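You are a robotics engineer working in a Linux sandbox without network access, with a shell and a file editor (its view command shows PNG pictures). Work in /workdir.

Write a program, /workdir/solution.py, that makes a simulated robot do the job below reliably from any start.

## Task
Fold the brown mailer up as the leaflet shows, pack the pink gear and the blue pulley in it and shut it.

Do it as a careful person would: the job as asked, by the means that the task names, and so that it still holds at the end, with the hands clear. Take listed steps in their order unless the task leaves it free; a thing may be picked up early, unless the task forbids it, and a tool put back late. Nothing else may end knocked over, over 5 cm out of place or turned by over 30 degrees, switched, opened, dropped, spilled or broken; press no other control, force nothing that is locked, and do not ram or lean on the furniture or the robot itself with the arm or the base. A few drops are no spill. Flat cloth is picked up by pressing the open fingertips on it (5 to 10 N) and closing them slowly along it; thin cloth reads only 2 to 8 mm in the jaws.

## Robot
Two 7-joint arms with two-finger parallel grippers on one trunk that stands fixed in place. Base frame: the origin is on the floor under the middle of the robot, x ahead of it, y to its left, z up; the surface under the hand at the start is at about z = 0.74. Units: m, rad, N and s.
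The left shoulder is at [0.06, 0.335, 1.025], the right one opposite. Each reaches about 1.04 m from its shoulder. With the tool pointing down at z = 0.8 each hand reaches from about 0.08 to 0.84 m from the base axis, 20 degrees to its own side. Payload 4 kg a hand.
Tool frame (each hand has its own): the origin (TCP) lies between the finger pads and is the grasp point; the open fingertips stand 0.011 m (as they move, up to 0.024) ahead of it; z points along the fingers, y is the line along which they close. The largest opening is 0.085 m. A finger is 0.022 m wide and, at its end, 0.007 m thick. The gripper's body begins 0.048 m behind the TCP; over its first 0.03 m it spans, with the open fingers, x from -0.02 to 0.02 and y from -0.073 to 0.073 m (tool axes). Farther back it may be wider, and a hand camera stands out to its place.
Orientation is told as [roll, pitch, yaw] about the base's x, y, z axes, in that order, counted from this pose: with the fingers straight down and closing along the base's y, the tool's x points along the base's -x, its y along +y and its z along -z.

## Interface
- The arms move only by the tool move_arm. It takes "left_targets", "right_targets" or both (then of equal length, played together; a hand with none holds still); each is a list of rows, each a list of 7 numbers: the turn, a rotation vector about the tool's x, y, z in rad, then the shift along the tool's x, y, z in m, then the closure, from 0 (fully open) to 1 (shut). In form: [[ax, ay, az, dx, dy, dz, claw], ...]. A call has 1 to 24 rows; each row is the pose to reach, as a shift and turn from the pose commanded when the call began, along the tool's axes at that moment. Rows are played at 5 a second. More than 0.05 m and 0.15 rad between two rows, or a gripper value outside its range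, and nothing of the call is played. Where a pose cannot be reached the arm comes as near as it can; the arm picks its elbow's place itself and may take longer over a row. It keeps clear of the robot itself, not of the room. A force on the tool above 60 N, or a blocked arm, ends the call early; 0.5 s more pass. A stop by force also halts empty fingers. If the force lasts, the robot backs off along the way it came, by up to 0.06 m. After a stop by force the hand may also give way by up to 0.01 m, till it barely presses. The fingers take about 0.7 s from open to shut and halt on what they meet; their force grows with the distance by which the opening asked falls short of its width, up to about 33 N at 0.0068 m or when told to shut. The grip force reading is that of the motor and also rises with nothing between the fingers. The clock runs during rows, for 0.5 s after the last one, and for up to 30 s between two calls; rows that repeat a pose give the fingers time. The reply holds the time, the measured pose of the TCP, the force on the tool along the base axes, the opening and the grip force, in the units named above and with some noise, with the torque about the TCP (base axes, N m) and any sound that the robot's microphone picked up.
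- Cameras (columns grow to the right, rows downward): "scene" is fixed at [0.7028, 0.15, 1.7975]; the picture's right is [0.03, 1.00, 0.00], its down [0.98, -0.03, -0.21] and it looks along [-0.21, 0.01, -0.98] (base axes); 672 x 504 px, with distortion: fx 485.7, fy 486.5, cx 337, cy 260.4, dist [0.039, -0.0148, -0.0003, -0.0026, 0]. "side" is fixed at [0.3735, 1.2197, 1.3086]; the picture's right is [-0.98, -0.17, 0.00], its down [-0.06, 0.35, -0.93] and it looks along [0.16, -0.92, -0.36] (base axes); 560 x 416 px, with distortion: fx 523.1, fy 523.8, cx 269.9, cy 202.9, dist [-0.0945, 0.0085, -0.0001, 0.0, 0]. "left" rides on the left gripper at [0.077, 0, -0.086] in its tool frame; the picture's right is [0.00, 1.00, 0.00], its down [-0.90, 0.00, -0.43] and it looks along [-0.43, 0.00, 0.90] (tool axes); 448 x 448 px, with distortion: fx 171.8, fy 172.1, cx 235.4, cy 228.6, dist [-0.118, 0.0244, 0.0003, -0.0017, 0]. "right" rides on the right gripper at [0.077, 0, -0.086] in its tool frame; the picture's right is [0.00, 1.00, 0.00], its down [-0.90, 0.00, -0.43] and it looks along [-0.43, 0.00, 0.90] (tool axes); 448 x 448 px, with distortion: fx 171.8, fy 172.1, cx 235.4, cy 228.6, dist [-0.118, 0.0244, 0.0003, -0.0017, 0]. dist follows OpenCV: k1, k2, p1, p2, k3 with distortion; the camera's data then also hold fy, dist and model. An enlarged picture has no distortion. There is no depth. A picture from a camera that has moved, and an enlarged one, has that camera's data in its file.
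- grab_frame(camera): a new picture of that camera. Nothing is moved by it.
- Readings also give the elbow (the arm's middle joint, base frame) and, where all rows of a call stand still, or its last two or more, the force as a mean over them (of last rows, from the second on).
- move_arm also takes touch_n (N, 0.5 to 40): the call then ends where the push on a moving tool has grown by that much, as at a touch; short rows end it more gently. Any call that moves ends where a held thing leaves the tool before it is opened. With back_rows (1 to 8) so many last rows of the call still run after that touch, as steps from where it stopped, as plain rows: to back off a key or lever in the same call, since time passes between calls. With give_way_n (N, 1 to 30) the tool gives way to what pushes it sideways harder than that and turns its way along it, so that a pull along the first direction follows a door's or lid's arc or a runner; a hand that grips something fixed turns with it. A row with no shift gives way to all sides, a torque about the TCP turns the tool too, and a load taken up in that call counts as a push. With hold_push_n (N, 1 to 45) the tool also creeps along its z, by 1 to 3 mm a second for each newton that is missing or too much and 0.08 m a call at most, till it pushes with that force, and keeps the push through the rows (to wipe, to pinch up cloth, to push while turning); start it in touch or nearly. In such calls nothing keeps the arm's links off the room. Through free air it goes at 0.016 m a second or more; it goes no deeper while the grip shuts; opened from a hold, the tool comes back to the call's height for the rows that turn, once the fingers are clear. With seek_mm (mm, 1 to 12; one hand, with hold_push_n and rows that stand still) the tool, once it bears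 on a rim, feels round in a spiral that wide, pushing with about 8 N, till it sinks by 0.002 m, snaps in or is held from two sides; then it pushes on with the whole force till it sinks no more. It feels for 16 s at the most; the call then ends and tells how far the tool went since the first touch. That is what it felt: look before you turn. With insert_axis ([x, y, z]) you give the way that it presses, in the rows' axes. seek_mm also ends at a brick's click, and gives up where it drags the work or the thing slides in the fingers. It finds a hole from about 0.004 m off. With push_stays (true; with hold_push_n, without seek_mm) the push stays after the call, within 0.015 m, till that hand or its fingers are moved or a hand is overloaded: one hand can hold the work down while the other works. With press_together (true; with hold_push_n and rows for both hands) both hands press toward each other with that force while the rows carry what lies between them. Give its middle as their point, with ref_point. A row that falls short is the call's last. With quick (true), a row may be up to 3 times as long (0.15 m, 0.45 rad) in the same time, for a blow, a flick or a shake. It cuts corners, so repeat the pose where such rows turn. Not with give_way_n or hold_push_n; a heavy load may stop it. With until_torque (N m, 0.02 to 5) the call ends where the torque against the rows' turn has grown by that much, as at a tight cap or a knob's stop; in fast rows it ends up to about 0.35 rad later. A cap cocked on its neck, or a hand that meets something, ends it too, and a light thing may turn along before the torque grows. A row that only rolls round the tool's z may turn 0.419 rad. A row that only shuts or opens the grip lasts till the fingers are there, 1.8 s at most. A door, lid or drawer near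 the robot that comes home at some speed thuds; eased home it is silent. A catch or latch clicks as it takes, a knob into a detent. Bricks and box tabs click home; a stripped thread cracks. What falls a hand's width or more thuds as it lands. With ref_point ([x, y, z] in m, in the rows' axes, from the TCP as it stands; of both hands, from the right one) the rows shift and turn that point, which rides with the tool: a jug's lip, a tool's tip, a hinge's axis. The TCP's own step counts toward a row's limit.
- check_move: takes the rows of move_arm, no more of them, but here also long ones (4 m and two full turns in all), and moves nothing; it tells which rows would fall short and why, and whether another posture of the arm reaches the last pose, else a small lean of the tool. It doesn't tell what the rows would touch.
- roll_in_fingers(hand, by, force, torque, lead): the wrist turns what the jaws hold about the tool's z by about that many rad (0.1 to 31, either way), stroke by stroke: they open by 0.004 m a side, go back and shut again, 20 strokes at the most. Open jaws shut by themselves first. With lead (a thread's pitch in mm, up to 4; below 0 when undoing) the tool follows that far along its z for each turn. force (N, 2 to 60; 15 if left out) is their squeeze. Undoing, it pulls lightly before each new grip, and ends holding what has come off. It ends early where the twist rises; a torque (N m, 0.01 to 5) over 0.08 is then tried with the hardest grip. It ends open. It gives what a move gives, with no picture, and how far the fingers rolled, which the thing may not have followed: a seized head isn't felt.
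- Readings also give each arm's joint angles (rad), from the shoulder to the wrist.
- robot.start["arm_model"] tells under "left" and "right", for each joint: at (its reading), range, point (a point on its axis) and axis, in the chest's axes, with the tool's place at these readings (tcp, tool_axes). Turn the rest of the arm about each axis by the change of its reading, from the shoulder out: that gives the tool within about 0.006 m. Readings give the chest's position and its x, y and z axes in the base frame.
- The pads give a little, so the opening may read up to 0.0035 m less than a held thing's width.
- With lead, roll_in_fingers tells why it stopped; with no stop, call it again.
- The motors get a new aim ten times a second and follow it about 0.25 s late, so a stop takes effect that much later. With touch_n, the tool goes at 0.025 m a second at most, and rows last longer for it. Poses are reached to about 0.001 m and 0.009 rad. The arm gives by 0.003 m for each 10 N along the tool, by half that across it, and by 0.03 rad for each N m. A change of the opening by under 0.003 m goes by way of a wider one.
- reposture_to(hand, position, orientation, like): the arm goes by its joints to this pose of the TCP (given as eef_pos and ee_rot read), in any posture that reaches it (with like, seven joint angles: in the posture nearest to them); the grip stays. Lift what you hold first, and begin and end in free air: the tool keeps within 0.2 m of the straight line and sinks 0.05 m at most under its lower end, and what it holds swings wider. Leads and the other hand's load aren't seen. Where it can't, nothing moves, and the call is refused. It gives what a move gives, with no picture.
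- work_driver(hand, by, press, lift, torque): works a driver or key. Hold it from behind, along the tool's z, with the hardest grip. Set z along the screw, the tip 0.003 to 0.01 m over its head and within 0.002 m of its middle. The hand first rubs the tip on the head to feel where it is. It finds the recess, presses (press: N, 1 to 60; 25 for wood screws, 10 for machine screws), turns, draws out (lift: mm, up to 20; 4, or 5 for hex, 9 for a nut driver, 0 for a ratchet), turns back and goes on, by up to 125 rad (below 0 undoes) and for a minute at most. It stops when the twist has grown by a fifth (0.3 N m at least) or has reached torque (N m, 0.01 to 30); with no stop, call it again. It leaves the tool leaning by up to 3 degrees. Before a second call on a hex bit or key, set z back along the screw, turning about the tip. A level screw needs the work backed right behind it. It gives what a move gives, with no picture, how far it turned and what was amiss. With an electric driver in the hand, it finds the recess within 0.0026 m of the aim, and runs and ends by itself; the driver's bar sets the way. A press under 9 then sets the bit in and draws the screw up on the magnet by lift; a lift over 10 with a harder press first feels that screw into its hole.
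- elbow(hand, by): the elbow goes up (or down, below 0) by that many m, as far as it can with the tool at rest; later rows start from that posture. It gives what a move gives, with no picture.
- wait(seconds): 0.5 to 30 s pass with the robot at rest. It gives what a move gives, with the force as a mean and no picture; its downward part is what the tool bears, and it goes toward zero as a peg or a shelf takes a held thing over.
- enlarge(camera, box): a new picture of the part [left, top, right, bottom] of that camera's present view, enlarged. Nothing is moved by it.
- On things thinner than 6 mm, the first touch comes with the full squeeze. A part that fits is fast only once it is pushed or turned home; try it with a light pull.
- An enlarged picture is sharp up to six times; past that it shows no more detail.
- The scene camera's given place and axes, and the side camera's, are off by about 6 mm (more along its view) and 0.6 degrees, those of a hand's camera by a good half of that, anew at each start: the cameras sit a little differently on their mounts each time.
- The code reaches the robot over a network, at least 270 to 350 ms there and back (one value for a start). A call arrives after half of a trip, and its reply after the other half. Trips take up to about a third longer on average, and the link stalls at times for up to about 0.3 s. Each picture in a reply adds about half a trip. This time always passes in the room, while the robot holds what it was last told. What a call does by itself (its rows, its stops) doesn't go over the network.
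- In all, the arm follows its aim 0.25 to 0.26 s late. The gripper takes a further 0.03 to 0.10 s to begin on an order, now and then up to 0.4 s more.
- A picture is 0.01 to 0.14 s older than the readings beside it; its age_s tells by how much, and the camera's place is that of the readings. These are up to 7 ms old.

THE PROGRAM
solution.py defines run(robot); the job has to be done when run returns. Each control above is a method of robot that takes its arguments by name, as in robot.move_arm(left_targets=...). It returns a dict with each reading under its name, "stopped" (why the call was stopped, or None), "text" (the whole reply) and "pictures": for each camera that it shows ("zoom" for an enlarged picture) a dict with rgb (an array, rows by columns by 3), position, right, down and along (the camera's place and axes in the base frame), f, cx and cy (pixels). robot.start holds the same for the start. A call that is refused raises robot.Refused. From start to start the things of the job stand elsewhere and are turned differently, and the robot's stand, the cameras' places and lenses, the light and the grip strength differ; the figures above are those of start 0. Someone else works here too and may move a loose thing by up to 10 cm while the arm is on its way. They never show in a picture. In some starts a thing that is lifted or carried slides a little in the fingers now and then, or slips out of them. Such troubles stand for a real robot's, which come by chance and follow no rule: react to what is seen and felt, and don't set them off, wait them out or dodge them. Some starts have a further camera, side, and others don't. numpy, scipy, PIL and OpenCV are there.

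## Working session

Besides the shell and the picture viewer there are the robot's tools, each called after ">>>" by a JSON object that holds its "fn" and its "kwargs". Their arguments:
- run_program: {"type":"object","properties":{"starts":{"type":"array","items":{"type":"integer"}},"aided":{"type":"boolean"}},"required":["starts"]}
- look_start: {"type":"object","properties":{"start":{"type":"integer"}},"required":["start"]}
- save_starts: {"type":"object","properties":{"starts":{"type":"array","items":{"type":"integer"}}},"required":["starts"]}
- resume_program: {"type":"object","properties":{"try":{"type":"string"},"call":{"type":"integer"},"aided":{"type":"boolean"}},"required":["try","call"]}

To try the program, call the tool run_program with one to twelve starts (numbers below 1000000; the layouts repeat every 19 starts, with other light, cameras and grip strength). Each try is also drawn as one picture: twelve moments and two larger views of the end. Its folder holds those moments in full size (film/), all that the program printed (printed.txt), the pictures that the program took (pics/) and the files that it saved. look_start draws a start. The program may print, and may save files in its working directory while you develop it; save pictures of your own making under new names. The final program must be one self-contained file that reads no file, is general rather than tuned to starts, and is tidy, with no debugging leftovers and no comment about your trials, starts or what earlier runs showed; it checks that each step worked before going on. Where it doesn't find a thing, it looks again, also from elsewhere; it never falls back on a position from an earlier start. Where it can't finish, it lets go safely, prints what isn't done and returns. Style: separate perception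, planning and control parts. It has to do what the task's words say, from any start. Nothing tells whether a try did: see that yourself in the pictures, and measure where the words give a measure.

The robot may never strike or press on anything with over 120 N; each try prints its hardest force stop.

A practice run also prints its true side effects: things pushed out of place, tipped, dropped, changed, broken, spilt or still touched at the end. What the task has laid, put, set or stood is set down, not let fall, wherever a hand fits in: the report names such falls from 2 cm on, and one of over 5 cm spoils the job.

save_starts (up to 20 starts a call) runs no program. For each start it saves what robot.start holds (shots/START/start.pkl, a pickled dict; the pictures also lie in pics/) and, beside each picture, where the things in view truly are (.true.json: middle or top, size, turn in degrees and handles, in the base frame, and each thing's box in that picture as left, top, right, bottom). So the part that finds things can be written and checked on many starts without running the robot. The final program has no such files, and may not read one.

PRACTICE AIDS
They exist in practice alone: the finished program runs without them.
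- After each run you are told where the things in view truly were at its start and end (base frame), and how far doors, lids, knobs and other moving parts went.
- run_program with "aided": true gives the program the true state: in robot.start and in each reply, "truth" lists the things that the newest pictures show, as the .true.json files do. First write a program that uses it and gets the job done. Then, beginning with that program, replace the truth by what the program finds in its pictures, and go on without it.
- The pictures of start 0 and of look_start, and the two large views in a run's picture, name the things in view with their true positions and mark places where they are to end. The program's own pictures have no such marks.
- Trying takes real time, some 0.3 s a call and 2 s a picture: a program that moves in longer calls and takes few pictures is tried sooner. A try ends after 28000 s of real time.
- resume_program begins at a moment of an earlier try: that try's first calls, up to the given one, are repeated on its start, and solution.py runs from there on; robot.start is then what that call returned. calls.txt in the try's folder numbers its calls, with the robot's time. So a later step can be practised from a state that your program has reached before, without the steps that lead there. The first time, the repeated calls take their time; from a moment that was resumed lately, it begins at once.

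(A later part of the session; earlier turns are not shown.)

```bash
cd /workdir/my; cat src/z_dev.py build.py inj.py mkinj.py scen1.py; cat sm.sh lg.sh; ls
```

```text
# ---------------- development shim ----------------
import sys, pickle, base64, time, traceback
np.set_printoptions(precision=1, suppress=True, linewidth=200)
class Dev:
    n = 0; truth = {}; shown = {}; pic = 0; job = None; t = 0
def log(*a):
    with open('log.txt', 'a') as f: print(*a, file=f)
def fm(v, d=0): return '[' + ' '.join(f'{x:.{d}f}' if abs(x) >= .5 / 10 ** d else '0' for x in v) + ']'
def short(n): return ''.join(w[0] for w in n.split()[2:])
def true_pose():
    m = Dev.truth.get('brown mailer')
    return m and lying(m['centre'][0] * 1000, m['centre'][1] * 1000, 740, m['yaw'])
class Spy:
    def __init__(s, robot): s.r = robot; s.start = robot.start; s.Refused = robot.Refused; s.see(robot.start)
    def see(s, rep):
        Dev.truth.update({t['name']: t for t in rep.get('truth') or []}); Dev.t = rep.get('time_s', Dev.t)
    def __getattr__(s, name):
        def call(**kw):
            try: rep = getattr(s.r, name)(**kw)
            finally: Dev.n += 1
            s.see(rep); return rep
        return call
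def where():
    fs = [f for f in traceback.extract_stack() if f.name in Job.__dict__ and f.lineno < DEV0 and f.name not in ('locate', 'which', 'go', 'go_both', 'attempt', 'look')]
    return '>'.join(f'{f.name[:9]}:{f.lineno - JOB0}' for f in fs[-2:])
def changes():
    out = ''
    for n, t in sorted(Dev.truth.items()):
        if 'now' in t and n.startswith('brown') and abs(t['now'] - Dev.shown.get(n, 0)) > 1.9:
            out += f" {short(n)}={t['now']:.0f}"; Dev.shown[n] = t['now']
    for n in PARTS:
        t = Dev.truth.get(n); T = true_pose()
        if t and T:
            p = vec(*t['centre']) * 1000
            if np.linalg.norm(p - Dev.shown.get(n, p * 0)) > 2.5:
                out += f" {n[5:9]}{fm(T.inv()(p))}" + (f"t{t['tilt']:.0f}" if t.get('tilt', 0) > 2 else ''); Dev.shown[n] = p
    return out
_move = Arms.move
def move(self, ways, *a, **k):
    try: _move(self, ways, *a, **k)
    finally:
        P = Dev.job.pose or Frame(); T = true_pose(); o = ''
        for s in SIDES:
            F = P.R.T @ self.force(s)
            if s in ways or np.linalg.norm(F) > 4:
                o += f" {NAME[s][0]}{fm((P.inv() * self.measured(s)).t) if s in ways else ''}" + (f'F{fm(F)}' if np.linalg.norm(F) > 2 else '') + (f'w{self.opening(s):.1f}' if s in ways and self.opening(s) > .6 else '')
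                j = self.value(s, 'joint angles')
                if s in ways and abs(j[6]) > 2.95: o += f'j7={j[6]:.2f}'
                if s in ways and (j[5] < .12 or abs(j[4]) > 1.5): o += f'j56={j[4]:.1f},{j[5]:.2f}'
        if T and Dev.job.pose:
            e = P.inv() * T
            if np.linalg.norm(e.t) > 2.5 or abs(e.yaw) > 1.5: o += f' m{fm([*e.t[:2], e.yaw])}'
            if Dev.truth['brown mailer']['tilt'] > 1: o += f" tilt{Dev.truth['brown mailer']['tilt']}"
        log(f'{Dev.n} {where()}{o}{changes()}'); keep()
Arms.move = move
_call = Arms.call
def call(self, control, **k):
    r = _call(self, control, **k); rep = self.reading
    if 'like' in k: log(f"{Dev.n} reposture {k['hand']}", fm(rep[k['hand'] + '_joint angles'], 2), fm((vec(*rep[k['hand'] + '_eef_pos']) - k['position']) * 1000, 1))
    extra = [l for l in rep['text'].split('\n') if l.strip() and not l.startswith(('time_s', 'left_', 'right_', 'chest', 'left joints', 'right joints', 'stops so'))]
    if extra: log('  note:', ' / '.join(extra)[:160])
    return r
Arms.call = call
_fit = fit_mailer
def fit_mailer(views, pose, folds, **k):
    t0 = time.process_time(); r = _fit(views, pose, folds, **k); loose = [n for n in folds if abs(r[1][n] - folds[n]) > .7]; T = true_pose(); e = r[0].inv() * T if T else pose.inv() * r[0]
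    log(f"{Dev.n} FIT {where()} ag{r[2]:.2f} {'err' if T else 'shift'}{fm([*e.t[:2], e.yaw], 1)} " + ' '.join(f'{n if isinstance(n, str) else NAME[n[1]][0] + n[0]}={r[1].get(n, 0):.0f}' for n in loose) + ' |' + changes())
    if SAVE:
        Dev.pic += 1
        pickle.dump(dict(views=[(v.camera, {k: (cv2.imencode('.png', x)[1] if k == 'rgb' else x) for k, x in v.picture.items()}, v.spheres, v.error, v.mat) for v in views], pose=(pose.R, pose.t), folds=folds, loose=loose, k=k, truth=dict(Dev.truth), where=where()), open(f'fit{Dev.n:03d}.pkl', 'wb'))
    return r
_vinit = View.__init__
def vinit(self, camera, picture, spheres, error, mat): _vinit(self, camera, picture, spheres, error, mat); self.spheres = spheres
View.__init__ = vinit
def keep():
    with open('states.pkl', 'ab') as f: pickle.dump(state(Dev.job), f)
_locate = Job.locate
def locate(self, views):
    r = _locate(self, views); keep(); return r
Job.locate = locate
def state(job):
    F = lambda f: f and (f.R.tolist(), f.t.tolist(), f.w)
    return dict(n=Dev.n, pose=F(job.pose), folds=job.folds, places={k: v.tolist() for k, v in job.places.items()}, first=job.prier, grips=job.grips, aim={s: F(job.arms.aim[s]) for s in SIDES},
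                mat=job.eyes.mat.tolist(), errors={k: v.tolist() for k, v in job.eyes.errors.items()}, shown=Dev.shown, truth=Dev.truth)
def run(robot):
    job = Dev.job = Job(Spy(robot)); first = 0
    if STATE:
        first, S = pickle.loads(base64.b64decode(STATE)); Dev.n = S['n']; job.pose = S['pose'] and Frame(*S['pose']); job.folds = S['folds']; job.prier = S['first']; job.grips = S['grips']
        job.places = {k: np.array(v) for k, v in S['places'].items()}; job.arms.aim = {s: Frame(*f) for s, f in S['aim'].items()}; job.eyes.mat = np.array(S['mat'])
        job.eyes.errors = {k: np.array(v) for k, v in S['errors'].items()}; Dev.truth = {**S['truth'], **Dev.truth}; Dev.shown = S['shown']
    if CODE:
        try: exec(CODE, {**globals(), 'job': job, 'self': job})
        except Setback as e: log('!! SETBACK', e)
        return
    for i, (what, step) in list(enumerate(job.steps()))[first:LAST]:
        pickle.dump((i, state(job)), open(f'state{i}.pkl', 'wb')); log(f'== {i} {what} call {Dev.n} t={Dev.t:.0f} first={job.prier} pose {fm([*job.pose.t, job.pose.yaw]) if job.pose else None} mat{fm(job.eyes.mat)}')
        def logged():
            try: step()
            except Setback as e: log('!! SETBACK', e); raise
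        if not job.attempt(what, logged, TRIES): print('FAILED', what); log('== FAILED', what); return
    if LAST > 20: job.withdraw()
    pickle.dump((i + 1, state(job)), open(f'state{i + 1}.pkl', 'wb')); log(f'== end call {Dev.n} t={Dev.t:.0f}'); print('finished')
#!/usr/bin/env python3
"""build.py [final] | [run=NNN[_startS] stage=K | call=N] [last=K] [tries=N] [save=0/1] [extra=file] [code=file]"""
import sys,glob,base64,pickle
o=dict(a.split('=') if '=' in a else (a,1) for a in sys.argv[1:])
parts=[open('/workdir/my/src/'+n).read().strip('\n') for n in('a_geometry.py','b_perception.py','c_planning.py','d_control.py','e_job.py')]
src='\n\n\n'.join(parts)+'\n'
if 'final' not in o:
    job0=('\n\n\n'.join(parts[:4])+'\n\n\n').count('\n'); st=None
    if 'run' in o:
        d=(glob.glob(f"/workdir/runs/{o['run']}")+glob.glob(f"/workdir/runs/{o['run']}_*"))[0]
        if 'call' in o:
            f=open(d+'/states.pkl','rb'); S=None
            while f.peek(1):
                x=pickle.load(f)
                if x['n']==int(o['call']): S=x
            raw=pickle.dumps((int(o.get('stage',0)),S))
        else: raw=open(f"{d}/state{o['stage']}.pkl",'rb').read()
        st=base64.b64encode(raw).decode(); print('resume',d.split('/')[-1],'call',pickle.loads(raw)[1]['n'])
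    code=open(o['code']).read() if 'code' in o else None
    src+=f"\nDEV0={src.count(chr(10))}; JOB0={job0}; STATE={st!r}; CODE={code!r}; LAST={o.get('last',99)}; TRIES={o.get('tries',1)}; SAVE={o.get('save',1)}\n"+open('/workdir/my/src/z_dev.py').read()
    if 'extra' in o: src+=open(o['extra']).read()
open('/workdir/solution.py','w').write(src); compile(src,'s','exec')

# ---------------- fault injection (development only) ----------------
def reopen(job, s, w):
    a = job.arms.aim[s]; _move(job.arms, {s: [a.opened(w)] * 4 + [a] * 4})
def holder(job, *whats): return next(s for s, w in job.grips.items() if w in whats)
def setback(job): raise Setback('INJECTED')
def drop(job): reopen(job, holder(job, *PARTS), 62)
def drop_at(x):
    def f(job):
        s = holder(job, *PARTS); g = packed_grip(PARTS[job.grips[s]], PART_HOLD)
        _move(job.arms, {s: [job.pose * g.moved(vec(s * 150 - g.t[0], -15 - g.t[1], 85)), job.pose * g.moved(vec(s * x - g.t[0], -12 - g.t[1], 85))]}, 25); drop(job)
    return f
def slide_(job): reopen(job, next(iter(job.grips)), 7)
def shift_(dx, dy, a):
    def f(job): job.pose = lying(*(job.pose.t + (dx, dy, 0)), job.pose.yaw + a)
    return f
def part_(dx, dy):
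    def f(job):
        seek = job.seek
        def once(name):
            job.seek = seek; job.places[name] = seek(name) + (dx, dy, 0); return job.places[name]
        job.seek = once
    return f
PLAN = []
_move2 = Arms.move
def move2(self, ways, *a, **k):
    _move2(self, ways, *a, **k)
    lines = [SRC[f.lineno - 1] for f in traceback.extract_stack() if f.name in Job.__dict__ and f.lineno < DEV0]
    for e in PLAN:
        if any(e[0] in l for l in lines):
            e[1] -= 1
            if e[1] == 0: log('!! INJECT', e[0][:50], getattr(e[2], '__qualname__', '').split('.')[0]); e[2](Dev.job)
Arms.move = move2
_run = run
def run(robot):
    c = next((t['centre'] for t in robot.start.get('truth', []) if t['name'] == 'brown mailer'), None)
    k = 'only' if 'only' in SCEN else min(LAYOUTS, key=lambda i: np.hypot(LAYOUTS[i][0] - c[0], LAYOUTS[i][1] - c[1]) + abs(wrap(LAYOUTS[i][2] - next(t['yaw'] for t in robot.start['truth'] if t['name'] == 'brown mailer'))) / 500)
    PLAN.extend(map(list, SCEN.get(k, []))); _run(robot)
# mkinj.py scenfile [build args]
import sys,subprocess; sys.path.insert(0,'/workdir/my')
from col import truth
L={i:(*truth(i)['brown mailer']['centre'][:2],truth(i)['brown mailer']['yaw']) for i in range(19)}
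parts=[open('/workdir/my/src/'+n).read().strip('\n') for n in('a_geometry.py','b_perception.py','c_planning.py','d_control.py','e_job.py')]
src='\n\n\n'.join(parts).split('\n')
t=open('/workdir/my/inj.py').read()+f'\nLAYOUTS={L!r}\nSRC={src!r}\n'+open(sys.argv[1]).read()
open('/workdir/my/_extra.py','w').write(t)
print(subprocess.run(['python3','/workdir/my/build.py','extra=/workdir/my/_extra.py','tries=4',*sys.argv[2:]],capture_output=True,text=True))
ns={}; exec(open('/workdir/solution.py').read(),ns)
for k,v in ns['SCEN'].items():
    for e in v:
        n=sum(e[0] in l for l in src)
        if n!=1: print('match',k,e[0],n)
TIPB='[tipped(r) for r in (6, 12, 16)]'; TIPS='tipped(1.17) * grip'; WING='self.go(s, *past_the_wing'; PARK='hand.moved((goal - hand.t)'
STAND='self.stand_by(-s, aside=540)'; SURVEY='moved(vec(*shift))'
SCEN = {
 0: [(TIPB,1,slide_), (WING,1,drop), ('self.go(s, on_wing(s, 140)',1,setback)],
 1: [(SURVEY,1,part_(70,-60)), (TIPS,1,slide_), (WING,1,drop_at(120)), ('self.go(s, on_wing(s, 140)',2,setback)],
 2: [(STAND,1,shift_(60,70,0)), (TIPS,2,slide_), (WING,2,drop_at(84)), ('self.go(-s, *[on_tuck(-s, lid, a) for a',1,setback)],
 3: [('self.arms.move({s: [fingers(way[-1]',1,shift_(-70,60,10)), ('self.go(s, beside_wall(s, 215, 50, 62, 72))',1,setback), (WING,1,drop_at(50)), ('self.go(-s, on_lid(-s, 67), step=6)',1,setback)],
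 4: [(PARK,1,drop), ('self.go(s, over_ridge(s, 150, 44)',1,setback), ('self.go(s, free.moved(EZ * 110',1,part_(-60,70)), ('self.go_both({-s: [on_tuck(-s, a, 120)',1,setback)],
 6: [(TIPB,1,slide_), ('self.go(s, beside_wall(s, 91, 26, 0, 36)',2,setback), (WING,1,drop_at(10)), ('self.go_both({s: [self.hand(s).opened(0)] * 2',1,setback)],
 7: [('self.go(-s, back_grip(-s, 75)',1,setback), (TIPS,1,slide_), (WING,2,drop_at(105)), ('self.go(s, self.hand(s).backed(40).moved(EZ * 40)',1,setback)],
 10: [(TIPB,1,slide_), ('self.go(s, *[inner_grip(s, a, 4 * (a < 80))',2,setback), (WING,1,drop_at(140)), ('self.go(-s, on_tuck(-s, lid, 0, 20).backed(70))',1,setback)],
}
#!/bin/bash
# sm.sh run : summary
for d in $(ls -d /workdir/runs/$1_* | sort -t t -k4 -n); do echo "# $(basename $d) $(grep -m1 '^== 2' $d/log.txt | sed 's/.*first=/p=/') $(grep -c 'heard: click' $d/log.txt) clicks $(tail -1 $d/log.txt | cut -c1-60)"; awk '/^== [0-9]/{st=$2} /!!|note/&&!/heard: click/{print "   " st " @" last " " $0} /^[0-9]/{last=$1}' $d/log.txt | cut -c1-190 | head -${2:-7}; done
#!/bin/bash
# lg.sh [run] [from-stage-regex]
d=$(ls -d /workdir/runs/${1:-*}* | tail -1); if [ -n "$2" ]; then sed -n "/^== $2/,/^== ${3:-ZZ}/p" $d/log.txt; else cat $d/log.txt; fi
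_extra.py
build.py
c1.py
c2.py
c3.py
col.py
dry.py
e1.py
e10.py
e11.py
e12.py
e13.py
e14.py
e15.py
e16.py
e17.py
e18.py
e19.py
e2.py
e20.py
e21.py
e22.py
e23.py
e24.py
e25.py
e26.py
e27.py
e3.py
e4.py
e5.py
e6.py
e7.py
e8.py
e9.py
ends.png
ends.py
fitc.py
fitlib.py
geo.py
inj.py
lg.sh
lib0.py
lib1.py
lib2.py
lib3.py
m1.png
m2.png
mkinj.py
mont.py
outl.py
s3.py
s4.py
s5.py
scen1.py
show.py
sm.sh
src
t1.py
t2.py
t3.py
topview.py
v.png
x1.py
```

```bash
cd /workdir/my; ./lg.sh 074_start0 8 | cut -c1-220 | head -70
```

```text
== 8 shut the lid call 291 t=546 first=1 pose [476 12 740 -90] mat[548 12 740]
292 fold_wing:551>hover:136 l[-162 55 175]w35.6 r[200 -25 151]
295 FIT fold_wing:551>hover:137 ag0.94 err[0.3 -1.3 0.2]  |
296 fold_wing:552>pinch:48 l[-153 55 170]w35.6
297 fold_wing:552>pinch:49 l[-62 54 129]w36.0 m[14 -1 -2] llw=100 gear[-42 26 11] pull[30 20 11]
298 fold_wing:552>pinch:52 l[-62 54 128]w3.8 m[20 -5 4] llw=150 gear[-41 26 11] pull[30 19 11]
299 fold_wing:553>fold_wing:521 r[194 90 149] m[21 -5 4]
300 fold_wing:553>fold_wing:522 r[120 77 121] m[20 -5 3]
301 fold_wing:553>fold_wing:523 r[57 22 115]j56=-0.2,0.02 m[-25 -37 -30] llw=172 rlw=5 gear[-41 24 11] pull[29 19 11]
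  note: stopped in row 4 (left hand): the held thing left the tool; the commanded pose is now the measured one
302 fold_wing:553>fold_wing:524 r[48 35 115]j56=-0.2,-0.28 m[-29 -41 -36] llw=104 rlw=2 pull[29 18 11]
304 fold_wing:553>fold_wing:526 r[132 17 132] m[-29 -41 -36] llw=100
!! INJECT self.go(s, on_wing(s, 140) setback
!! SETBACK INJECTED
305 let_go:91>release:76 l[-63 54 128]w70.4 m[-21 -51 -37] llw=105 gear[-42 22 11] pull[30 17 11]
306 let_go:91>release:78 l[-162 55 175]w70.4 m[-21 -51 -37] llw=99
307 withdraw:633>stand_by:99 l[-324 -76 251]w60.3 m[-21 -51 -37]
308 reposture left [-0.95 0.31 -1.18 1.83 0.30 1.21 2.65] [-0.1 -0.1 0]
309 withdraw:631>let_go:93 r[188 17 153] m[-21 -51 -37]
310 withdraw:633>stand_by:99 r[337 -73 250]w60.2 m[-21 -51 -37]
311 reposture right [-0.93 0.32 -1.20 1.83 0.31 1.22 2.61] [0.1 -0.2 -0.2]
312 fold_wing:551>hover:136 l[-162 55 175]w35.9 r[200 -24 150] m[-21 -51 -37]
315 FIT fold_wing:551>hover:137 ag0.22 err[-6.5 -24.4 -20.5] front=89 back=82 |
315 FIT fold_wing:551>hover:137 ag0.88 err[0.2 -0.1 0.4] back=84 |
317 fold_wing:551>hover:136 l[-161 54 174]w35.8 r[156 -13 150]j56=-0.1,0.05
320 FIT fold_wing:551>hover:137 ag0.90 err[0.5 -1.9 0.4] front=89 back=85 |
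321 fold_wing:552>pinch:48 l[-152 54 170]w35.8
322 fold_wing:552>pinch:49 l[-62 54 127]w35.8 m[9 -2 -2] llw=112 gear[-44 22 11] pull[28 18 11]
323 fold_wing:552>pinch:52 l[-62 53 127]w4.0 m[12 -6 1] llw=172 l=3 gear[-43 23 11] pull[29 18 11]
  note: right hand out of reach, approached as far as the arm can: row 2 (row 2: joint 4 at its end (1 is at the shoulder); short by 0.011 m and 0.122 rad)
325 fold_wing:553>fold_wing:521 r[193 126 149]j56=-0.0,0.02 m[12 -4 1]
326 fold_wing:553>fold_wing:522 r[109 102 121]j56=-0.1,-0.34 m[12 -4 1]
327 fold_wing:553>fold_wing:523 r[-31 31 115]F[1 2 -1]j56=-0.1,-1.79 m[-59 -43 -50] l=-0 gear[-42 18 12] pull[27 5 12]
328 fold_wing:553>fold_wing:524 r[-15 28 115]j56=-0.3,-2.04 m[-60 -41 -52] gear[-43 16 12] pull[28 1 11]
330 fold_wing:553>fold_wing:526 r[38 125 132]j56=0.4,-0.89 m[-18 -35 -27] gear[-43 13 12] pull[26 -4 12]
331 fold_wing:554>clamp_win:534 r[112 161 148]w37.8j56=0.8,-0.58 m[-17 -34 -26]
332 fold_wing:554>clamp_win:535 r[34 111 136]w37.8j56=0.5,-0.95 m[-17 -34 -26]
333 fold_wing:554>clamp_win:537 r[9 87 136]w8.8j56=0.4,-1.07 m[-17 -34 -25]
334 fold_wing:554>clamp_win:538 r[9 87 136]j56=0.4,-1.07 m[-17 -34 -25] pull[27 -4 12]
!! SETBACK the fingers missed the wing
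335 let_go:91>release:76 l[-63 53 128]w70.9 m[-14 -34 -26] llw=115 gear[-42 14 11]
336 let_go:91>release:78 l[-162 55 175]w70.9 m[-14 -34 -26] llw=104
337 withdraw:633>stand_by:99 l[-226 -206 250]w59.9 m[-14 -34 -26]
338 reposture left [-0.95 0.30 -1.17 1.83 0.30 1.21 2.65] [-0.5 0.1 -0.2]
339 let_go:91>release:76 r[9 87 136]w69.9j56=0.4,-1.07 m[-14 -34 -26]
340 let_go:91>release:78 r[87 154 158]w69.9j56=0.6,-0.68 m[-14 -34 -26]
341 withdraw:633>stand_by:99 r[298 197 250]w60.3 m[-14 -34 -26]
342 reposture right [-0.93 0.31 -1.19 1.83 0.31 1.21 2.60] [0.2 -0.2 -0.1]
343 shut_lid:592>lid_angle:582 l[-200 -25 150]j7=3.05 r[159 -14 150]j56=-0.1,0.05 m[-14 -34 -26]
346 FIT shut_lid:592>lid_angle:583 ag0.41 err[-10.4 -15.2 -10.5] front=88 back=87 lid=16 |
346 FIT shut_lid:592>lid_angle:583 ag0.81 err[1.9 -0.5 1.5] front=90 back=71 lid=36 |
346 FIT shut_lid:592>lid_angle:583 ag0.82 err[3.0 0.2 0.4] back=76 lid=12 |
349 FIT shut_lid:593>gauge:130 ag0.91 err[1.0 -0.9 0.2] back=82 rwing=89 lwing=92 lid=5 |
  note: right hand out of reach, approached as far as the arm can: row 2 (row 2: joint 4 at its end (1 is at the shoulder); short by 0.009 m and 0.122 rad)
  note: left hand out of reach, approached as far as the arm can: row 9 (row 9: joint 6 at its end (1 is at the shoulder); short by 0.009 m and 0.122 rad)
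  note: left hand out of reach, approached as far as the arm can: row 1 (row 1: joint 6 at its end (1 is at the shoulder); short by 0.007 m and 0.087 rad)
  note: left hand out of reach, approached as far as the arm can: row 1 (row 1: joint 6 at its end (1 is at the shoulder); short by 0.007 m and 0.087 rad)
  note: left hand out of reach, approached as far as the arm can: row 1 (row 1: joint 6 at its end (1 is at the shoulder); short by 0.007 m and 0.087 rad)
  note: left hand out of reach, approached as far as the arm can: row 1 (row 1: joint 6 at its end (1 is at the shoulder); short by 0.007 m and 0.087 rad)
  note: left hand out of reach, approached as far as the arm can: row 1 (row 1: joint 6 at its end (1 is at the shoulder); short by 0.007 m and 0.087 rad)
356 fold_wing:545>clamp_win:534 l[-154 -10 147]w27.3 r[130 -60 148]w26.8j56=-1.3,-1.71 m[-20 -10 -6] gear[-43 13 11] pull[26 -4 11]
!! SETBACK an arm cannot follow its way
  note: left hand out of reach, approached as far as the arm can: row 1 (row 1: joint 6 at its end (1 is at the shoulder); short by 0.013 m and 0.0 rad)
  note: left hand out of reach, approached as far as the arm can: row 1 (row 1: joint 6 at its end (1 is at the shoulder); short by 0.013 m and 0.0 rad)
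  note: left hand out of reach, approached as far as the arm can: row 1 (row 1: joint 6 at its end (1 is at the shoulder); short by 0.012 m and 0.0 rad)
  note: left hand out of reach, approached as far as the arm can: row 1 (row 1: joint 6 at its end (1 is at the shoulder); short by 0.012 m and 0.0 rad)
  note: left hand out of reach, approached as far as the arm can: row 1 (row 1: joint 6 at its end (1 is at the shoulder); short by 0.011 m and 0.017 rad)
  note: left hand out of reach, approached as far as the arm can: row 1 (row 1: joint 6 at its end (1 is at the shoulder); short by 0.011 m and 0.0 rad)
  note: left hand out of reach, approached as far as the arm can: row 2 (row 2: joint 6 at its end (1 is at the shoulder); short by 0.012 m and 0.052 rad)
363 withdraw:631>let_go:93 l[-170 -16 160]w27.3 m[-20 -10 -6]
```

```bash
cd /workdir/my; ./lg.sh 074_start2 8 | cut -c1-220 | head -70; ls /workdir/runs/074_start0 | head -30; ls /workdir/runs/074_start0/film
```

```text
== 8 shut the lid call 338 t=568 first=-1 pose [474 -35 740 -90] mat[504 -36 740]
339 fold_wing:551>hover:136 l[-201 -25 150] r[162 55 174]w35.7
342 FIT fold_wing:551>hover:137 ag0.99 err[-0.4 -1.8 0]  |
343 fold_wing:552>pinch:48 r[153 54 170]w35.7
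344 fold_wing:552>pinch:49 r[63 53 128]w36.0
345 fold_wing:552>pinch:52 r[62 54 128]w2.9 m[0 -4 0] l=3 pull[29 17 12]t180
346 fold_wing:553>fold_wing:521 l[-194 90 149] m[0 -4 0]
347 fold_wing:553>fold_wing:522 l[-120 76 121] m[0 -4 0]
348 fold_wing:553>fold_wing:523 l[-59 21 115]F[-2 -1 -1]j56=-0.5,-0.04 m[0 -3 0] llw=130
349 fold_wing:553>fold_wing:524 l[-47 35 115]j56=-0.5,-0.43 llw=157
351 fold_wing:553>fold_wing:526 l[-133 17 132] m[0 -3 0] llw=90
352 fold_wing:554>clamp_win:534 l[-150 44 149]w38.1 m[0 -3 0]
353 fold_wing:554>clamp_win:535 l[-92 44 136]w38.1 m[0 -3 0]
354 fold_wing:554>clamp_win:537 l[-49 53 136]w7.0 m[0 -3 0] llw=172
355 fold_wing:554>clamp_win:538 l[-48 52 136]w7.0 m[0 -4 0]
356 fold_wing:555>release:76 r[62 53 127]w36.2 m[0 -4 0] gear[-40 24 12]
357 fold_wing:555>release:78 r[144 54 166]w36.2 m[0 -4 0]
358 fold_wing:556>fold_wing:521 r[194 91 149] m[1 -3 0]
359 fold_wing:556>fold_wing:522 r[119 78 121] m[1 -3 0]
360 fold_wing:556>fold_wing:523 r[58 21 115]F[2 -1 1] m[0 -4 0] rlw=128
361 fold_wing:556>fold_wing:524 r[48 35 114]j56=-0.3,-0.17 rlw=154
363 fold_wing:556>fold_wing:526 lF[-2 0 4] r[132 18 132] rlw=89
364 shut_lid:596>lead_tuck:561 r[281 35 241]
365 lead_tuck:562>carry_mai:83 l[-24 54 136]F[-1 -1 4]w7.0 m[25 -2 1] gear[-41 25 11] pull[29 15 11]t180
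366 shut_lid:596>lead_tuck:563 lF[-2 0 4] r[38 88 239] m[1 -3 1]
369 FIT lead_tuck:564>gauge:130 ag0.97 err[0.5 -0.7 0] front=88 back=88 rwing=90 |
370 shut_lid:596>lead_tuck:566 lF[0 0 5] r[-15 88 190]
371 shut_lid:596>lead_tuck:567 lF[-1 -2 3] r[-19 17 158]F[0 1 5] m[-1 -4 -1] tf=108 pull[29 14 12]t179
!! INJECT self.go(-s, *[on_tuck(-s, lid, a) for a setback
!! SETBACK INJECTED
372 let_go:91>release:76 l[-49 57 134]F[-2 1 -2]w70.2 rF[1 -1 6] m[3 -1 4] llw=135 gear[-41 24 11] pull[28 14 11]t180
373 let_go:91>release:78 l[-155 57 159]w70.2 rF[0 0 5] m[2 0 4] llw=104
374 withdraw:633>stand_by:99 l[-374 -67 250]w60.7 m[2 0 4] l=5
375 reposture left [-0.90 0.31 -1.20 1.83 0.31 1.21 2.57] [0.1 0.5 -0.3]
376 withdraw:631>let_go:93 r[27 17 195] m[17 2 4] l=2 tf=65 gear[-41 25 11] pull[29 13 11]t180
377 withdraw:633>stand_by:99 r[287 -78 250]w60.3 m[17 2 4]
378 reposture right [-1.00 0.32 -1.21 1.83 0.32 1.22 2.67] [0.1 0.2 -0.6]
379 shut_lid:592>lid_angle:582 l[-200 -26 149] r[200 -25 150] m[17 2 4]
382 FIT shut_lid:592>lid_angle:583 ag0.97 err[0.3 -2.7 0.5] front=86 back=90 rwing=92 |
382 FIT shut_lid:592>lid_angle:583 ag0.98 err[0.3 -2.7 0.5]  |
385 FIT shut_lid:593>gauge:130 ag0.98 err[0.5 -2.7 0.6] rwing=91 |
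386 fold_wing:545>clamp_win:534 l[-150 44 149]w37.0 r[150 44 148]w36.8 m[0 -3 1]
387 fold_wing:545>clamp_win:535 l[-91 43 136]w37.0 r[92 45 136]w36.8 m[0 -3 1]
388 fold_wing:545>clamp_win:537 l[-49 53 136]w8.7 r[48 53 136]w8.8 m[-7 -5 0] llw=171 rlw=165 gear[-42 23 12] pull[29 14 12]t180
389 fold_wing:545>clamp_win:538 l[-48 53 136]F[-3 -1 0]w8.0 r[48 53 136]F[3 0 0]w6.5 m[-7 -3 0] rlw=172
390 fold_wing:546>release:76 r[48 53 135]w35.8 m[-5 -2 1] rlw=141
391 fold_wing:546>release:78 r[146 53 156]w35.8 m[-5 -2 1] rlw=98
392 shut_lid:596>lead_tuck:561 r[280 35 240] m[-5 -2 1]
393 lead_tuck:562>carry_mai:83 l[-59 54 136]w8.0 m[-22 -5 -4] gear[-42 23 12] pull[29 14 12]t180
394 shut_lid:596>lead_tuck:563 r[38 89 238] m[-6 -3 0]
397 FIT lead_tuck:564>gauge:130 ag0.79 err[0.5 -2.6 0] back=88 rwing=92 |
397 FIT lead_tuck:564>gauge:130 ag0.82 err[0.7 -1.9 0.2] front=88 rwing=92 |
398 shut_lid:596>lead_tuck:566 r[-14 88 191]
399 shut_lid:596>lead_tuck:567 r[-18 17 156]F[1 0 4] tf=111
401 shut_lid:596>lead_tuck:570 l[-40 -12 93]F[2 5 1]w8.0j56=0.3,-0.05 r[-12 -50 73]F[-2 -6 7] m[1 9 1] l=63 tf=107 gear[-42 19 13] pull[29 9 13]t179
402 shut_lid:596>lead_tuck:574 r[-6 0 119] m[2 4 0] bw=91 tf=102 gear[-42 20 13] pull[29 9 13]t179
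403 shut_lid:596>lead_tuck:575 r[-6 -8 101]F[-2 -1 3] m[2 4 0]
404 lead_tuck:576>release:76 l[-41 -15 92]F[-1 -2 0]w14.4j56=0.3,-0.01 m[3 2 -1] fw=85 llw=164 pull[29 10 11]t180
405 lead_tuck:576>release:78 l[-82 -23 97]w14.4j56=0.5,0.08 llw=104 tf=100
406 shut_lid:596>lead_tuck:577 l[-201 -24 150] fw=83
409 FIT shut_lid:596>lead_tuck:578 ag0.97 err[-0.2 -2.0 0.1] front=84 back=92 lwing=89 lid=61 tuck=97 |
410 shut_lid:599 r[-7 -29 62]F[1 2 5] m[1 -13 0] llw=100 l=91 tf=88 gear[-43 22 11] pull[29 11 11]t180
412 shut_lid:601 r[-7 -25 130] m[1 -13 0]
413 shut_lid:602>lid_angle:582 l[-200 -25 150] r[201 -26 150] m[1 -13 0]
416 FIT shut_lid:602>lid_angle:583 ag0.99 err[0.7 -1.0 0.4] front=85 back=91 lid=85 |
416 FIT shut_lid:602>lid_angle:583 ag0.99 err[0.7 -1.0 0.4] lid=84 |
417 withdraw:631>let_go:93 l[-230 -14 202]
418 withdraw:633>stand_by:99 l[-366 -68 250]w60.2
419 reposture left [-0.89 0.31 -1.20 1.83 0.31 1.21 2.57] [-0.2 -0.5 0]
420 withdraw:631>let_go:93 r[231 -12 202]
calls.txt
film
film.png
log.txt
pics
printed.txt
solution.py
state0.pkl
state1.pkl
state2.pkl
state3.pkl
state4.pkl
state5.pkl
state6.pkl
state7.pkl
state8.pkl
states.pkl
00_0s.png
01_48s.png
02_89s.png
03_175s.png
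04_298s.png
05_414s.png
06_464s.png
07_515s.png
08_584s.png
09_683s.png
10_747s.png
11_793s.png
```

```bash
cd /workdir/my; ./lg.sh 074_start10 8 | cut -c1-200 | sed -n '18,75p'; grep -o 'bw=[0-9]*' /workdir/runs/074_start0/log.txt | tail -5; for d in /workdir/runs/069_* /workdir/runs/070_*; do grep -o 'back=[0-9]*' <(sed -n '/^== 6/,/lead_tuck/p' $d/log.txt) | tail -1; done | tr '\n' ' '
```

```text
407 fold_wing:556>fold_wing:521 l[-194 92 149] m[-1 -3 0]
408 fold_wing:556>fold_wing:522 l[-121 78 122] m[-1 -4 0]
409 fold_wing:556>fold_wing:523 l[-58 22 115] m[-1 -3 0] llw=130
410 fold_wing:556>fold_wing:524 l[-47 36 115]F[-2 -2 0] llw=158
412 fold_wing:556>fold_wing:526 l[-131 19 132] m[-2 -3 -1] llw=91 pull[30 16 12]
413 shut_lid:596>lead_tuck:561 l[-280 36 241] m[-2 -3 -1]
414 lead_tuck:562>carry_mai:83 r[7 53 136]w6.5 m[-43 -3 -1] gear[-40 16 12] pull[30 16 12]
415 shut_lid:596>lead_tuck:563 l[-38 87 238] m[-3 -3 -1]
!! INJECT self.go(-s, on_tuck(-s, lid, 0, 20).backed(70)) setback
!! SETBACK INJECTED
416 withdraw:633>stand_by:99 l[-280 -209 251]w60.2 m[-3 -3 -1]
417 reposture left [-0.98 0.32 -1.20 1.83 0.32 1.22 2.64] [0.2 0.3 -0.8]
418 let_go:91>release:76 r[48 53 136]w70.4 m[-7 0 1] l=0 rlw=117 gear[-40 17 11] pull[30 15 11]
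419 let_go:91>release:78 r[156 52 159]w70.4 m[-7 0 1] rlw=104
420 withdraw:633>stand_by:99 r[380 -210 250]w60.5 m[-7 0 1]
421 reposture right [-0.91 0.32 -1.20 1.83 0.31 1.22 2.59] [-0.2 0.4 0.1]
422 shut_lid:592>lid_angle:582 l[-201 -25 149] r[199 -26 150] m[-7 0 1]
425 FIT shut_lid:592>lid_angle:583 ag0.88 err[0.6 0.3 0.6] front=86 lwing=88 |
425 FIT shut_lid:592>lid_angle:583 ag0.87 err[0.7 0.3 0.6] lwing=89 |
428 FIT shut_lid:593>gauge:130 ag0.88 err[0.7 0.3 0.6] lwing=88 |
429 fold_wing:545>clamp_win:534 l[-150 44 148]w37.3 r[150 44 149]w38.1
430 fold_wing:545>clamp_win:535 l[-92 44 135]w37.3 r[90 44 136]w38.1
431 fold_wing:545>clamp_win:537 l[-64 55 135]F[-22 -3 -1]w26.9 r[67 64 136]F[21 4 0]w21.4 m[6 2 7] llw=172 l=3 rlw=155 gear[-40 14 13] pull[29 11 13]
432 fold_wing:545>clamp_win:538 l[-64 55 135]F[-22 -3 0]w26.9 r[67 64 136]F[21 4 0]w21.4 m[6 2 7]
  note: stopped in row 3 (right hand): the held thing left the tool; the commanded pose is now the measured one
433 fold_wing:546>release:76 l[-49 53 138]w36.3 m[-1 7 15] llw=148 l=-0 rlw=124 gear[-48 15 12] pull[22 10 12]
434 fold_wing:546>release:78 l[-145 54 157]w36.0 m[-8 17 14] llw=100 rlw=112 gear[-48 15 11] pull[23 8 11]
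435 shut_lid:596>lead_tuck:561 l[-280 36 240]j7=3.02 m[-8 17 14]
436 lead_tuck:562>carry_mai:83 r[58 53 137] m[-8 17 14] rlw=104
!! SETBACK the wing slipped out of the fingers
437 withdraw:633>stand_by:99 l[-280 -210 248]w60.1 m[-16 17 14]
438 reposture left [-0.98 0.31 -1.20 1.83 0.31 1.21 2.65] [0.4 -0.1 -0.3]
439 let_go:91>release:76 r[49 54 136]w70.7 m[-16 17 14]
440 let_go:91>release:78 r[158 53 160]w70.7 m[-16 17 14]
441 withdraw:633>stand_by:99 r[382 -211 251]w60.4 m[-16 17 14]
442 reposture right [-0.92 0.32 -1.21 1.83 0.32 1.22 2.58] [-0.1 -0.1 0]
443 shut_lid:592>lid_angle:582 l[-200 -24 150] r[202 -27 150] m[-16 17 14]
446 FIT shut_lid:592>lid_angle:583 ag0.98 err[0.4 1.6 0.3] front=87 back=85 rwing=93 |
446 FIT shut_lid:592>lid_angle:583 ag0.99 err[0.4 1.4 0.2] rwing=96 |
449 FIT shut_lid:593>gauge:130 ag0.99 err[0.4 1.4 0.2] rwing=103 lwing=88 |
450 fold_wing:545>clamp_win:534 l[-150 44 149]w38.0 r[150 44 148]w37.2
451 fold_wing:545>clamp_win:535 l[-91 43 137]w38.0 r[91 42 136]w37.2
452 fold_wing:545>clamp_win:537 l[-48 53 136]w9.3 r[48 52 135]w10.0 m[25 34 9] tilt2 llw=116 rlw=139 gear[-48 16 12] pull[23 8 13]
453 fold_wing:545>clamp_win:538 l[-48 53 136] r[48 52 136] m[27 37 10] llw=110 rlw=124 pull[23 7 12]
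!! SETBACK the fingers missed the wing
454 let_go:91>release:76 l[-49 53 135]w70.7 m[27 52 2] llw=108 rlw=110 gear[-48 16 11] pull[23 8 11]
455 let_go:91>release:78 l[-156 52 159]w70.7 m[27 52 2] llw=100
456 withdraw:633>stand_by:99 l[-310 -157 251]w60.1 m[27 52 2]
457 reposture left [-0.98 0.32 -1.21 1.83 0.32 1.22 2.64] [0 0 -0.2]
458 let_go:91>release:76 r[48 53 135]w70.5 m[32 75 15] gear[-49 15 11] pull[23 9 12]
459 let_go:91>release:78 r[157 52 159]w70.5 m[32 75 15] rlw=104
460 withdraw:633>stand_by:99 r[331 -313 250]w60.1 m[32 75 15]
461 reposture right [-0.92 0.32 -1.21 1.83 0.32 1.22 2.59] [-0.1 -0.1 0.3]
462 shut_lid:592>lid_angle:582 l[-199 -25 150] r[199 -25 151] m[32 75 15]
465 FIT shut_lid:592>lid_angle:583 ag0.10 err[23.2 79.4 35.1] back=77 lwing=92 |
465 FIT shut_lid:592>lid_angle:583 ag1.00 err[0.1 0.1 -0.7] front=85 rwing=100 lwing=91 |
465 FIT shut_lid:592>lid_angle:583 ag1.00 err[0 0 -0.7] rwing=104 lwing=92 |
468 FIT shut_lid:593>gauge:130 ag1.00 err[0 0 -0.8] rwing=107 |
bw=84
bw=130
bw=86
bw=84
bw=88
back=86 back=86 
```

```bash
cd /workdir/my; ./lg.sh 074_start4 8 | cut -c1-200 | sed -n '26,75p'; ./lg.sh 074_start1 6 | cut -c1-200 | head -50
```

```text
379 FIT lead_tuck:564>gauge:130 ag0.99 err[-0.4 -3.4 0.5] front=84 back=88 lwing=92 |
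379 FIT lead_tuck:564>gauge:130 ag0.99 err[-0.4 -3.6 0.5] lwing=92 |
380 shut_lid:596>lead_tuck:566 l[13 87 191] m[0 -4 1]
381 shut_lid:596>lead_tuck:567 l[19 18 159]F[0 1 6] m[1 -8 3] tf=109 gear[-43 19 12] pull[29 17 12]
383 shut_lid:596>lead_tuck:570 l[12 -51 71]F[3 -4 2] r[50 -12 92]F[-3 4 -1]w6.9j56=0.5,-0.07 m[0 7 -1] l=64 tf=107 gear[-43 15 12] pull[29 15 12]
!! INJECT self.go_both({-s: [on_tuck(-s, a, 120) setback
!! SETBACK INJECTED
384 withdraw:631>let_go:93 l[-31 -48 110] m[0 4 -1] tf=102 gear[-44 15 12] pull[28 14 12]
385 withdraw:633>stand_by:99 l[-296 -82 251]w60.6 m[0 5 -1] bw=91
386 reposture left [-1.04 0.33 -1.20 1.82 0.32 1.22 2.70] [0 -0.8 0.1]
387 let_go:91>release:76 r[50 -14 93]w32.5j56=0.5,-0.04 m[-4 5 -3] l=55 rlw=128 tf=64 gear[-43 13 11] pull[29 14 11]
388 let_go:91>release:78 r[157 -35 105]w31.7 m[60 -18 -6] l=37 rlw=104 gear[-46 15 11] pull[29 14 11]
389 withdraw:633>stand_by:99 r[364 -66 250]w60.4 m[60 -18 -6]
390 reposture right [-0.84 0.32 -1.19 1.83 0.32 1.22 2.52] [0 -0.2 0]
391 shut_lid:592>lid_angle:582 l[-200 -25 149] r[200 -24 151] m[60 -18 -6]
394 FIT shut_lid:592>lid_angle:583 ag0.44 err[68.5 0.1 -0.3] front=75 back=90 lid=49 tuck=81 |
394 FIT shut_lid:592>lid_angle:583 ag0.99 err[0.4 -1.1 -0.2] back=92 lwing=86 lid=36 tuck=68 |
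394 FIT shut_lid:592>lid_angle:583 ag0.99 err[0.3 -1.1 -0.2] lid=35 tuck=67 |
397 FIT shut_lid:593>gauge:130 ag0.99 err[0.3 -1.2 -0.2] lwing=85 |
398 fold_wing:545>clamp_win:534 l[-151 -4 127]w37.2 r[150 -4 128]w37.4
399 fold_wing:545>clamp_win:535 l[-92 2 117]w37.2 r[91 3 117]w37.4j56=0.1,0.08
400 fold_wing:545>clamp_win:537 l[-49 10 123]F[-3 0 -2]w9.0 r[49 10 123]F[3 0 1]w7.6j56=0.1,-0.02 m[5 2 0] llw=166 l=32 rlw=172 gear[-48 17 12] pull[30 15 12]
401 fold_wing:545>clamp_win:538 l[-48 10 123]w6.5 r[48 10 123]F[0 2 2]w7.6j56=0.1,-0.02 m[5 2 1] llw=172
402 fold_wing:546>release:76 l[-49 10 123]w36.4 m[5 3 1] llw=142
403 fold_wing:546>release:78 l[-146 -1 140]w36.4 m[5 3 0] llw=98
404 shut_lid:596>lead_tuck:561 l[-280 36 239] m[5 3 0]
405 lead_tuck:562>carry_mai:83 r[-13 26 123]w7.6 m[-54 14 8] gear[-48 16 11] pull[30 15 11]
406 shut_lid:596>lead_tuck:563 l[-33 9 234] m[4 3 0]
409 FIT lead_tuck:564>gauge:130 ag0.99 err[0 -1.9 -0.2] back=93 rwing=173 lid=31 tuck=70 |
409 FIT lead_tuck:564>gauge:130 ag0.99 err[-0.1 -2.1 -0.2] rwing=174 |
410 shut_lid:596>lead_tuck:566 l[19 10 187]
411 shut_lid:596>lead_tuck:567 l[19 -31 124]F[-1 -2 4] l=35 tf=116
413 shut_lid:596>lead_tuck:570 l[12 -52 71]F[1 -6 2] r[44 -16 90]F[-1 6 4]w7.6j56=0.5,-0.01 m[1 5 -3] l=65 rfe=90 tf=108 gear[-47 16 12] pull[30 16 12]
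414 shut_lid:596>lead_tuck:574 l[6 0 119] m[0 1 -2] tf=100 gear[-47 15 13] pull[30 15 12]
415 shut_lid:596>lead_tuck:575 l[6 -8 100] rF[1 1 4] m[0 1 -2]
416 lead_tuck:576>release:76 r[43 -21 91]F[1 0 3]w14.0j56=0.5,0.03 m[-1 0 -2] l=62 rlw=160
417 lead_tuck:576>release:78 r[85 -27 92]w14.7 m[39 -8 -1] gear[-49 16 11] pull[30 16 11]
418 shut_lid:596>lead_tuck:577 r[200 -25 150] m[50 -19 4] l=53 rlw=103 tf=66 gear[-50 20 11] pull[36 18 11]
421 FIT shut_lid:596>lead_tuck:578 ag0.42 err[47.2 -1.4 -0.4] front=71 back=92 lid=64 tuck=101 |
421 FIT shut_lid:596>lead_tuck:578 ag0.85 err[0.4 -1.8 0] front=72 back=93 lwing=84 lid=52 |
422 shut_lid:599 l[6 -27 68]F[-1 4 15] m[21 -33 4] llw=96 l=85 tf=34 gear[-49 23 11] pull[41 20 11]
424 shut_lid:601 l[6 -24 129] m[21 -39 4] l=51 tf=50 gear[-50 23 11] pull[41 20 11]
425 shut_lid:602>lid_angle:582 l[-199 -23 150] r[200 -25 150] m[21 -39 4]
428 FIT shut_lid:602>lid_angle:583 ag0.76 err[0.3 -4.2 0.7] front=82 back=95 lwing=83 lid=51 |
428 FIT shut_lid:602>lid_angle:583 ag0.91 err[0.4 -0.9 0.1] front=85 back=93 lwing=77 lid=51 |
!! SETBACK the lid does not stay shut
429 withdraw:631>let_go:93 l[-248 31 203]
430 withdraw:633>stand_by:99 l[-378 28 250]w60.0
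431 reposture left [-1.04 0.33 -1.22 1.83 0.33 1.21 2.70] [-0.1 -0.2 -0.1]
432 withdraw:631>let_go:93 r[211 -1 202]
== 6 pack the pink gear call 306 t=546 first=-1 pose [610 21 740 -90] mat[748 20 740]
307 pack_part:515>release:76 r[85 -7 28]w30.0
308 pack_part:515>release:78 r[87 -18 129]w30.0
309 pack:227>stand_by:99 l[-320 -209 249]w60.6 r[340 -212 247]w60.6
312 FIT pack:228>is_packed:248 ag0.76 err[0.8 -1.2 -0.2] front=85 |
  note: left hand out of reach, approached as far as the arm can: row 11 (row 11: joint 4 at its end (1 is at the shoulder); short by 0.006 m and 0.0 rad)
317 pack:230>pick_up:186 l[-259 175 68]w74.0
321 pack:230>pick_up:194 l[-259 177 3]w74.0
322 pack:230>pick_up:197 l[-258 176 17]w48.8 gear[-258 174 23]
323 pack_part:516>pack:232 l[-227 -17 17]w48.8 gear[-228 -19 23]
!! INJECT self.go(s, *past_the_wing drop_at
  note: heard: thud
!! SETBACK the pink gear is not between the fingers
326 withdraw:631>let_go:93 l[-130 -24 155]w38.0 gear[-150 -15 8]
327 withdraw:633>stand_by:99 l[-322 -211 249]w59.6
328 reposture left [-0.88 0.26 -1.05 1.83 0.24 1.20 2.73] [1.0 -0.5 0]
329 withdraw:633>stand_by:99 r[340 -213 247]w60.6
330 reposture right [-0.90 0.30 -1.16 1.83 0.29 1.20 2.62] [0.1 0.3 0.1]
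331 pack:227>stand_by:99 l[-320 -209 250]w59.6 r[339 -213 250]w60.6
334 FIT pack:228>is_packed:248 ag0.77 err[0.9 -1.2 -0.2]  |
338 seek:146>stand_by:99 l[-320 -209 250]w59.6 r[339 -212 250]w60.6
339 pick_up:180>seek:147 l[-320 -209 250]w59.6 r[339 -212 250]w60.6
344 pack:230>pick_up:186 l[-151 -17 68]w74.3
348 pack:230>pick_up:194 l[-146 -14 3]w74.3
349 pack:230>pick_up:197 l[-146 -14 18]w48.8 gear[-149 -12 24]
351 pack_part:516>pack:232 l[-225 -16 17]w48.8 gear[-225 -19 23]
354 FIT pack_part:516>pack:234 ag0.77 err[0.9 -0.7 0]  |
355 pack_part:516>pack:235 l[-29 -8 98]w48.8 gear[-29 -10 104]t11
356 pack_part:516>pack:237 l[-28 -9 26]w48.8 gear[-28 -11 32]t11
357 pack_part:516>pack:239 l[-29 20 14]w48.8 gear[-29 17 20]t11
358 pack_part:516>pack:241 l[-31 22 42]w57.2 gear[-31 18 11]
359 pack_part:516>pack:243 l[-200 -24 150]
362 FIT pack:244>is_packed:248 ag0.80 err[0.8 0.4 -0.2] front=86 |
== 7 pack the blue pulley call 362 t=637 first=-1 pose [610 20 740 -90] mat[748 20 740]
363 pack:227>stand_by:99 l[-320 -207 250]w60.4 r[339 -211 250]w60.6
366 FIT pack:228>is_packed:248 ag0.75 err[0.9 -0.9 -0.2] front=85 |
370 pack:230>pick_up:186 r[319 53 71]w74.1
374 pack:230>pick_up:194 r[322 51 4]w74.1
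375 pack:230>pick_up:197 r[321 52 18]w47.0 pull[317 54 25]
376 pack_part:516>pack:232 r[226 -15 18]w47.0 pull[225 -16 24]
379 FIT pack_part:516>pack:234 ag0.83 err[1.1 -0.8 0] front=84 |
380 pack_part:516>pack:235 r[29 -9 98]w47.0 pull[27 -11 104]t11
381 pack_part:516>pack:237 r[31 -8 24]w47.0 pull[28 -10 30]t11
382 pack_part:516>pack:239 r[30 22 14]w47.0 gear[-34 21 11] pull[28 19 20]t11
383 pack_part:516>pack:241 r[30 21 41]w57.1 gear[-40 21 11] pull[29 19 11]
384 pack_part:516>pack:243 r[199 -24 153]
387 FIT pack:244>is_packed:248 ag0.85 err[0.7 -0.4 -0.2] front=86 |
== 8 shut the lid call 387 t=673 first=-1 pose [610 20 740 -90] mat[748 20 740]
388 fold_wing:551>hover:136 l[-163 55 175]w36.1 r[200 -24 150]
391 FIT fold_wing:551>hover:137 ag0.86 err[1.2 0.1 -0.4] front=88 |
```

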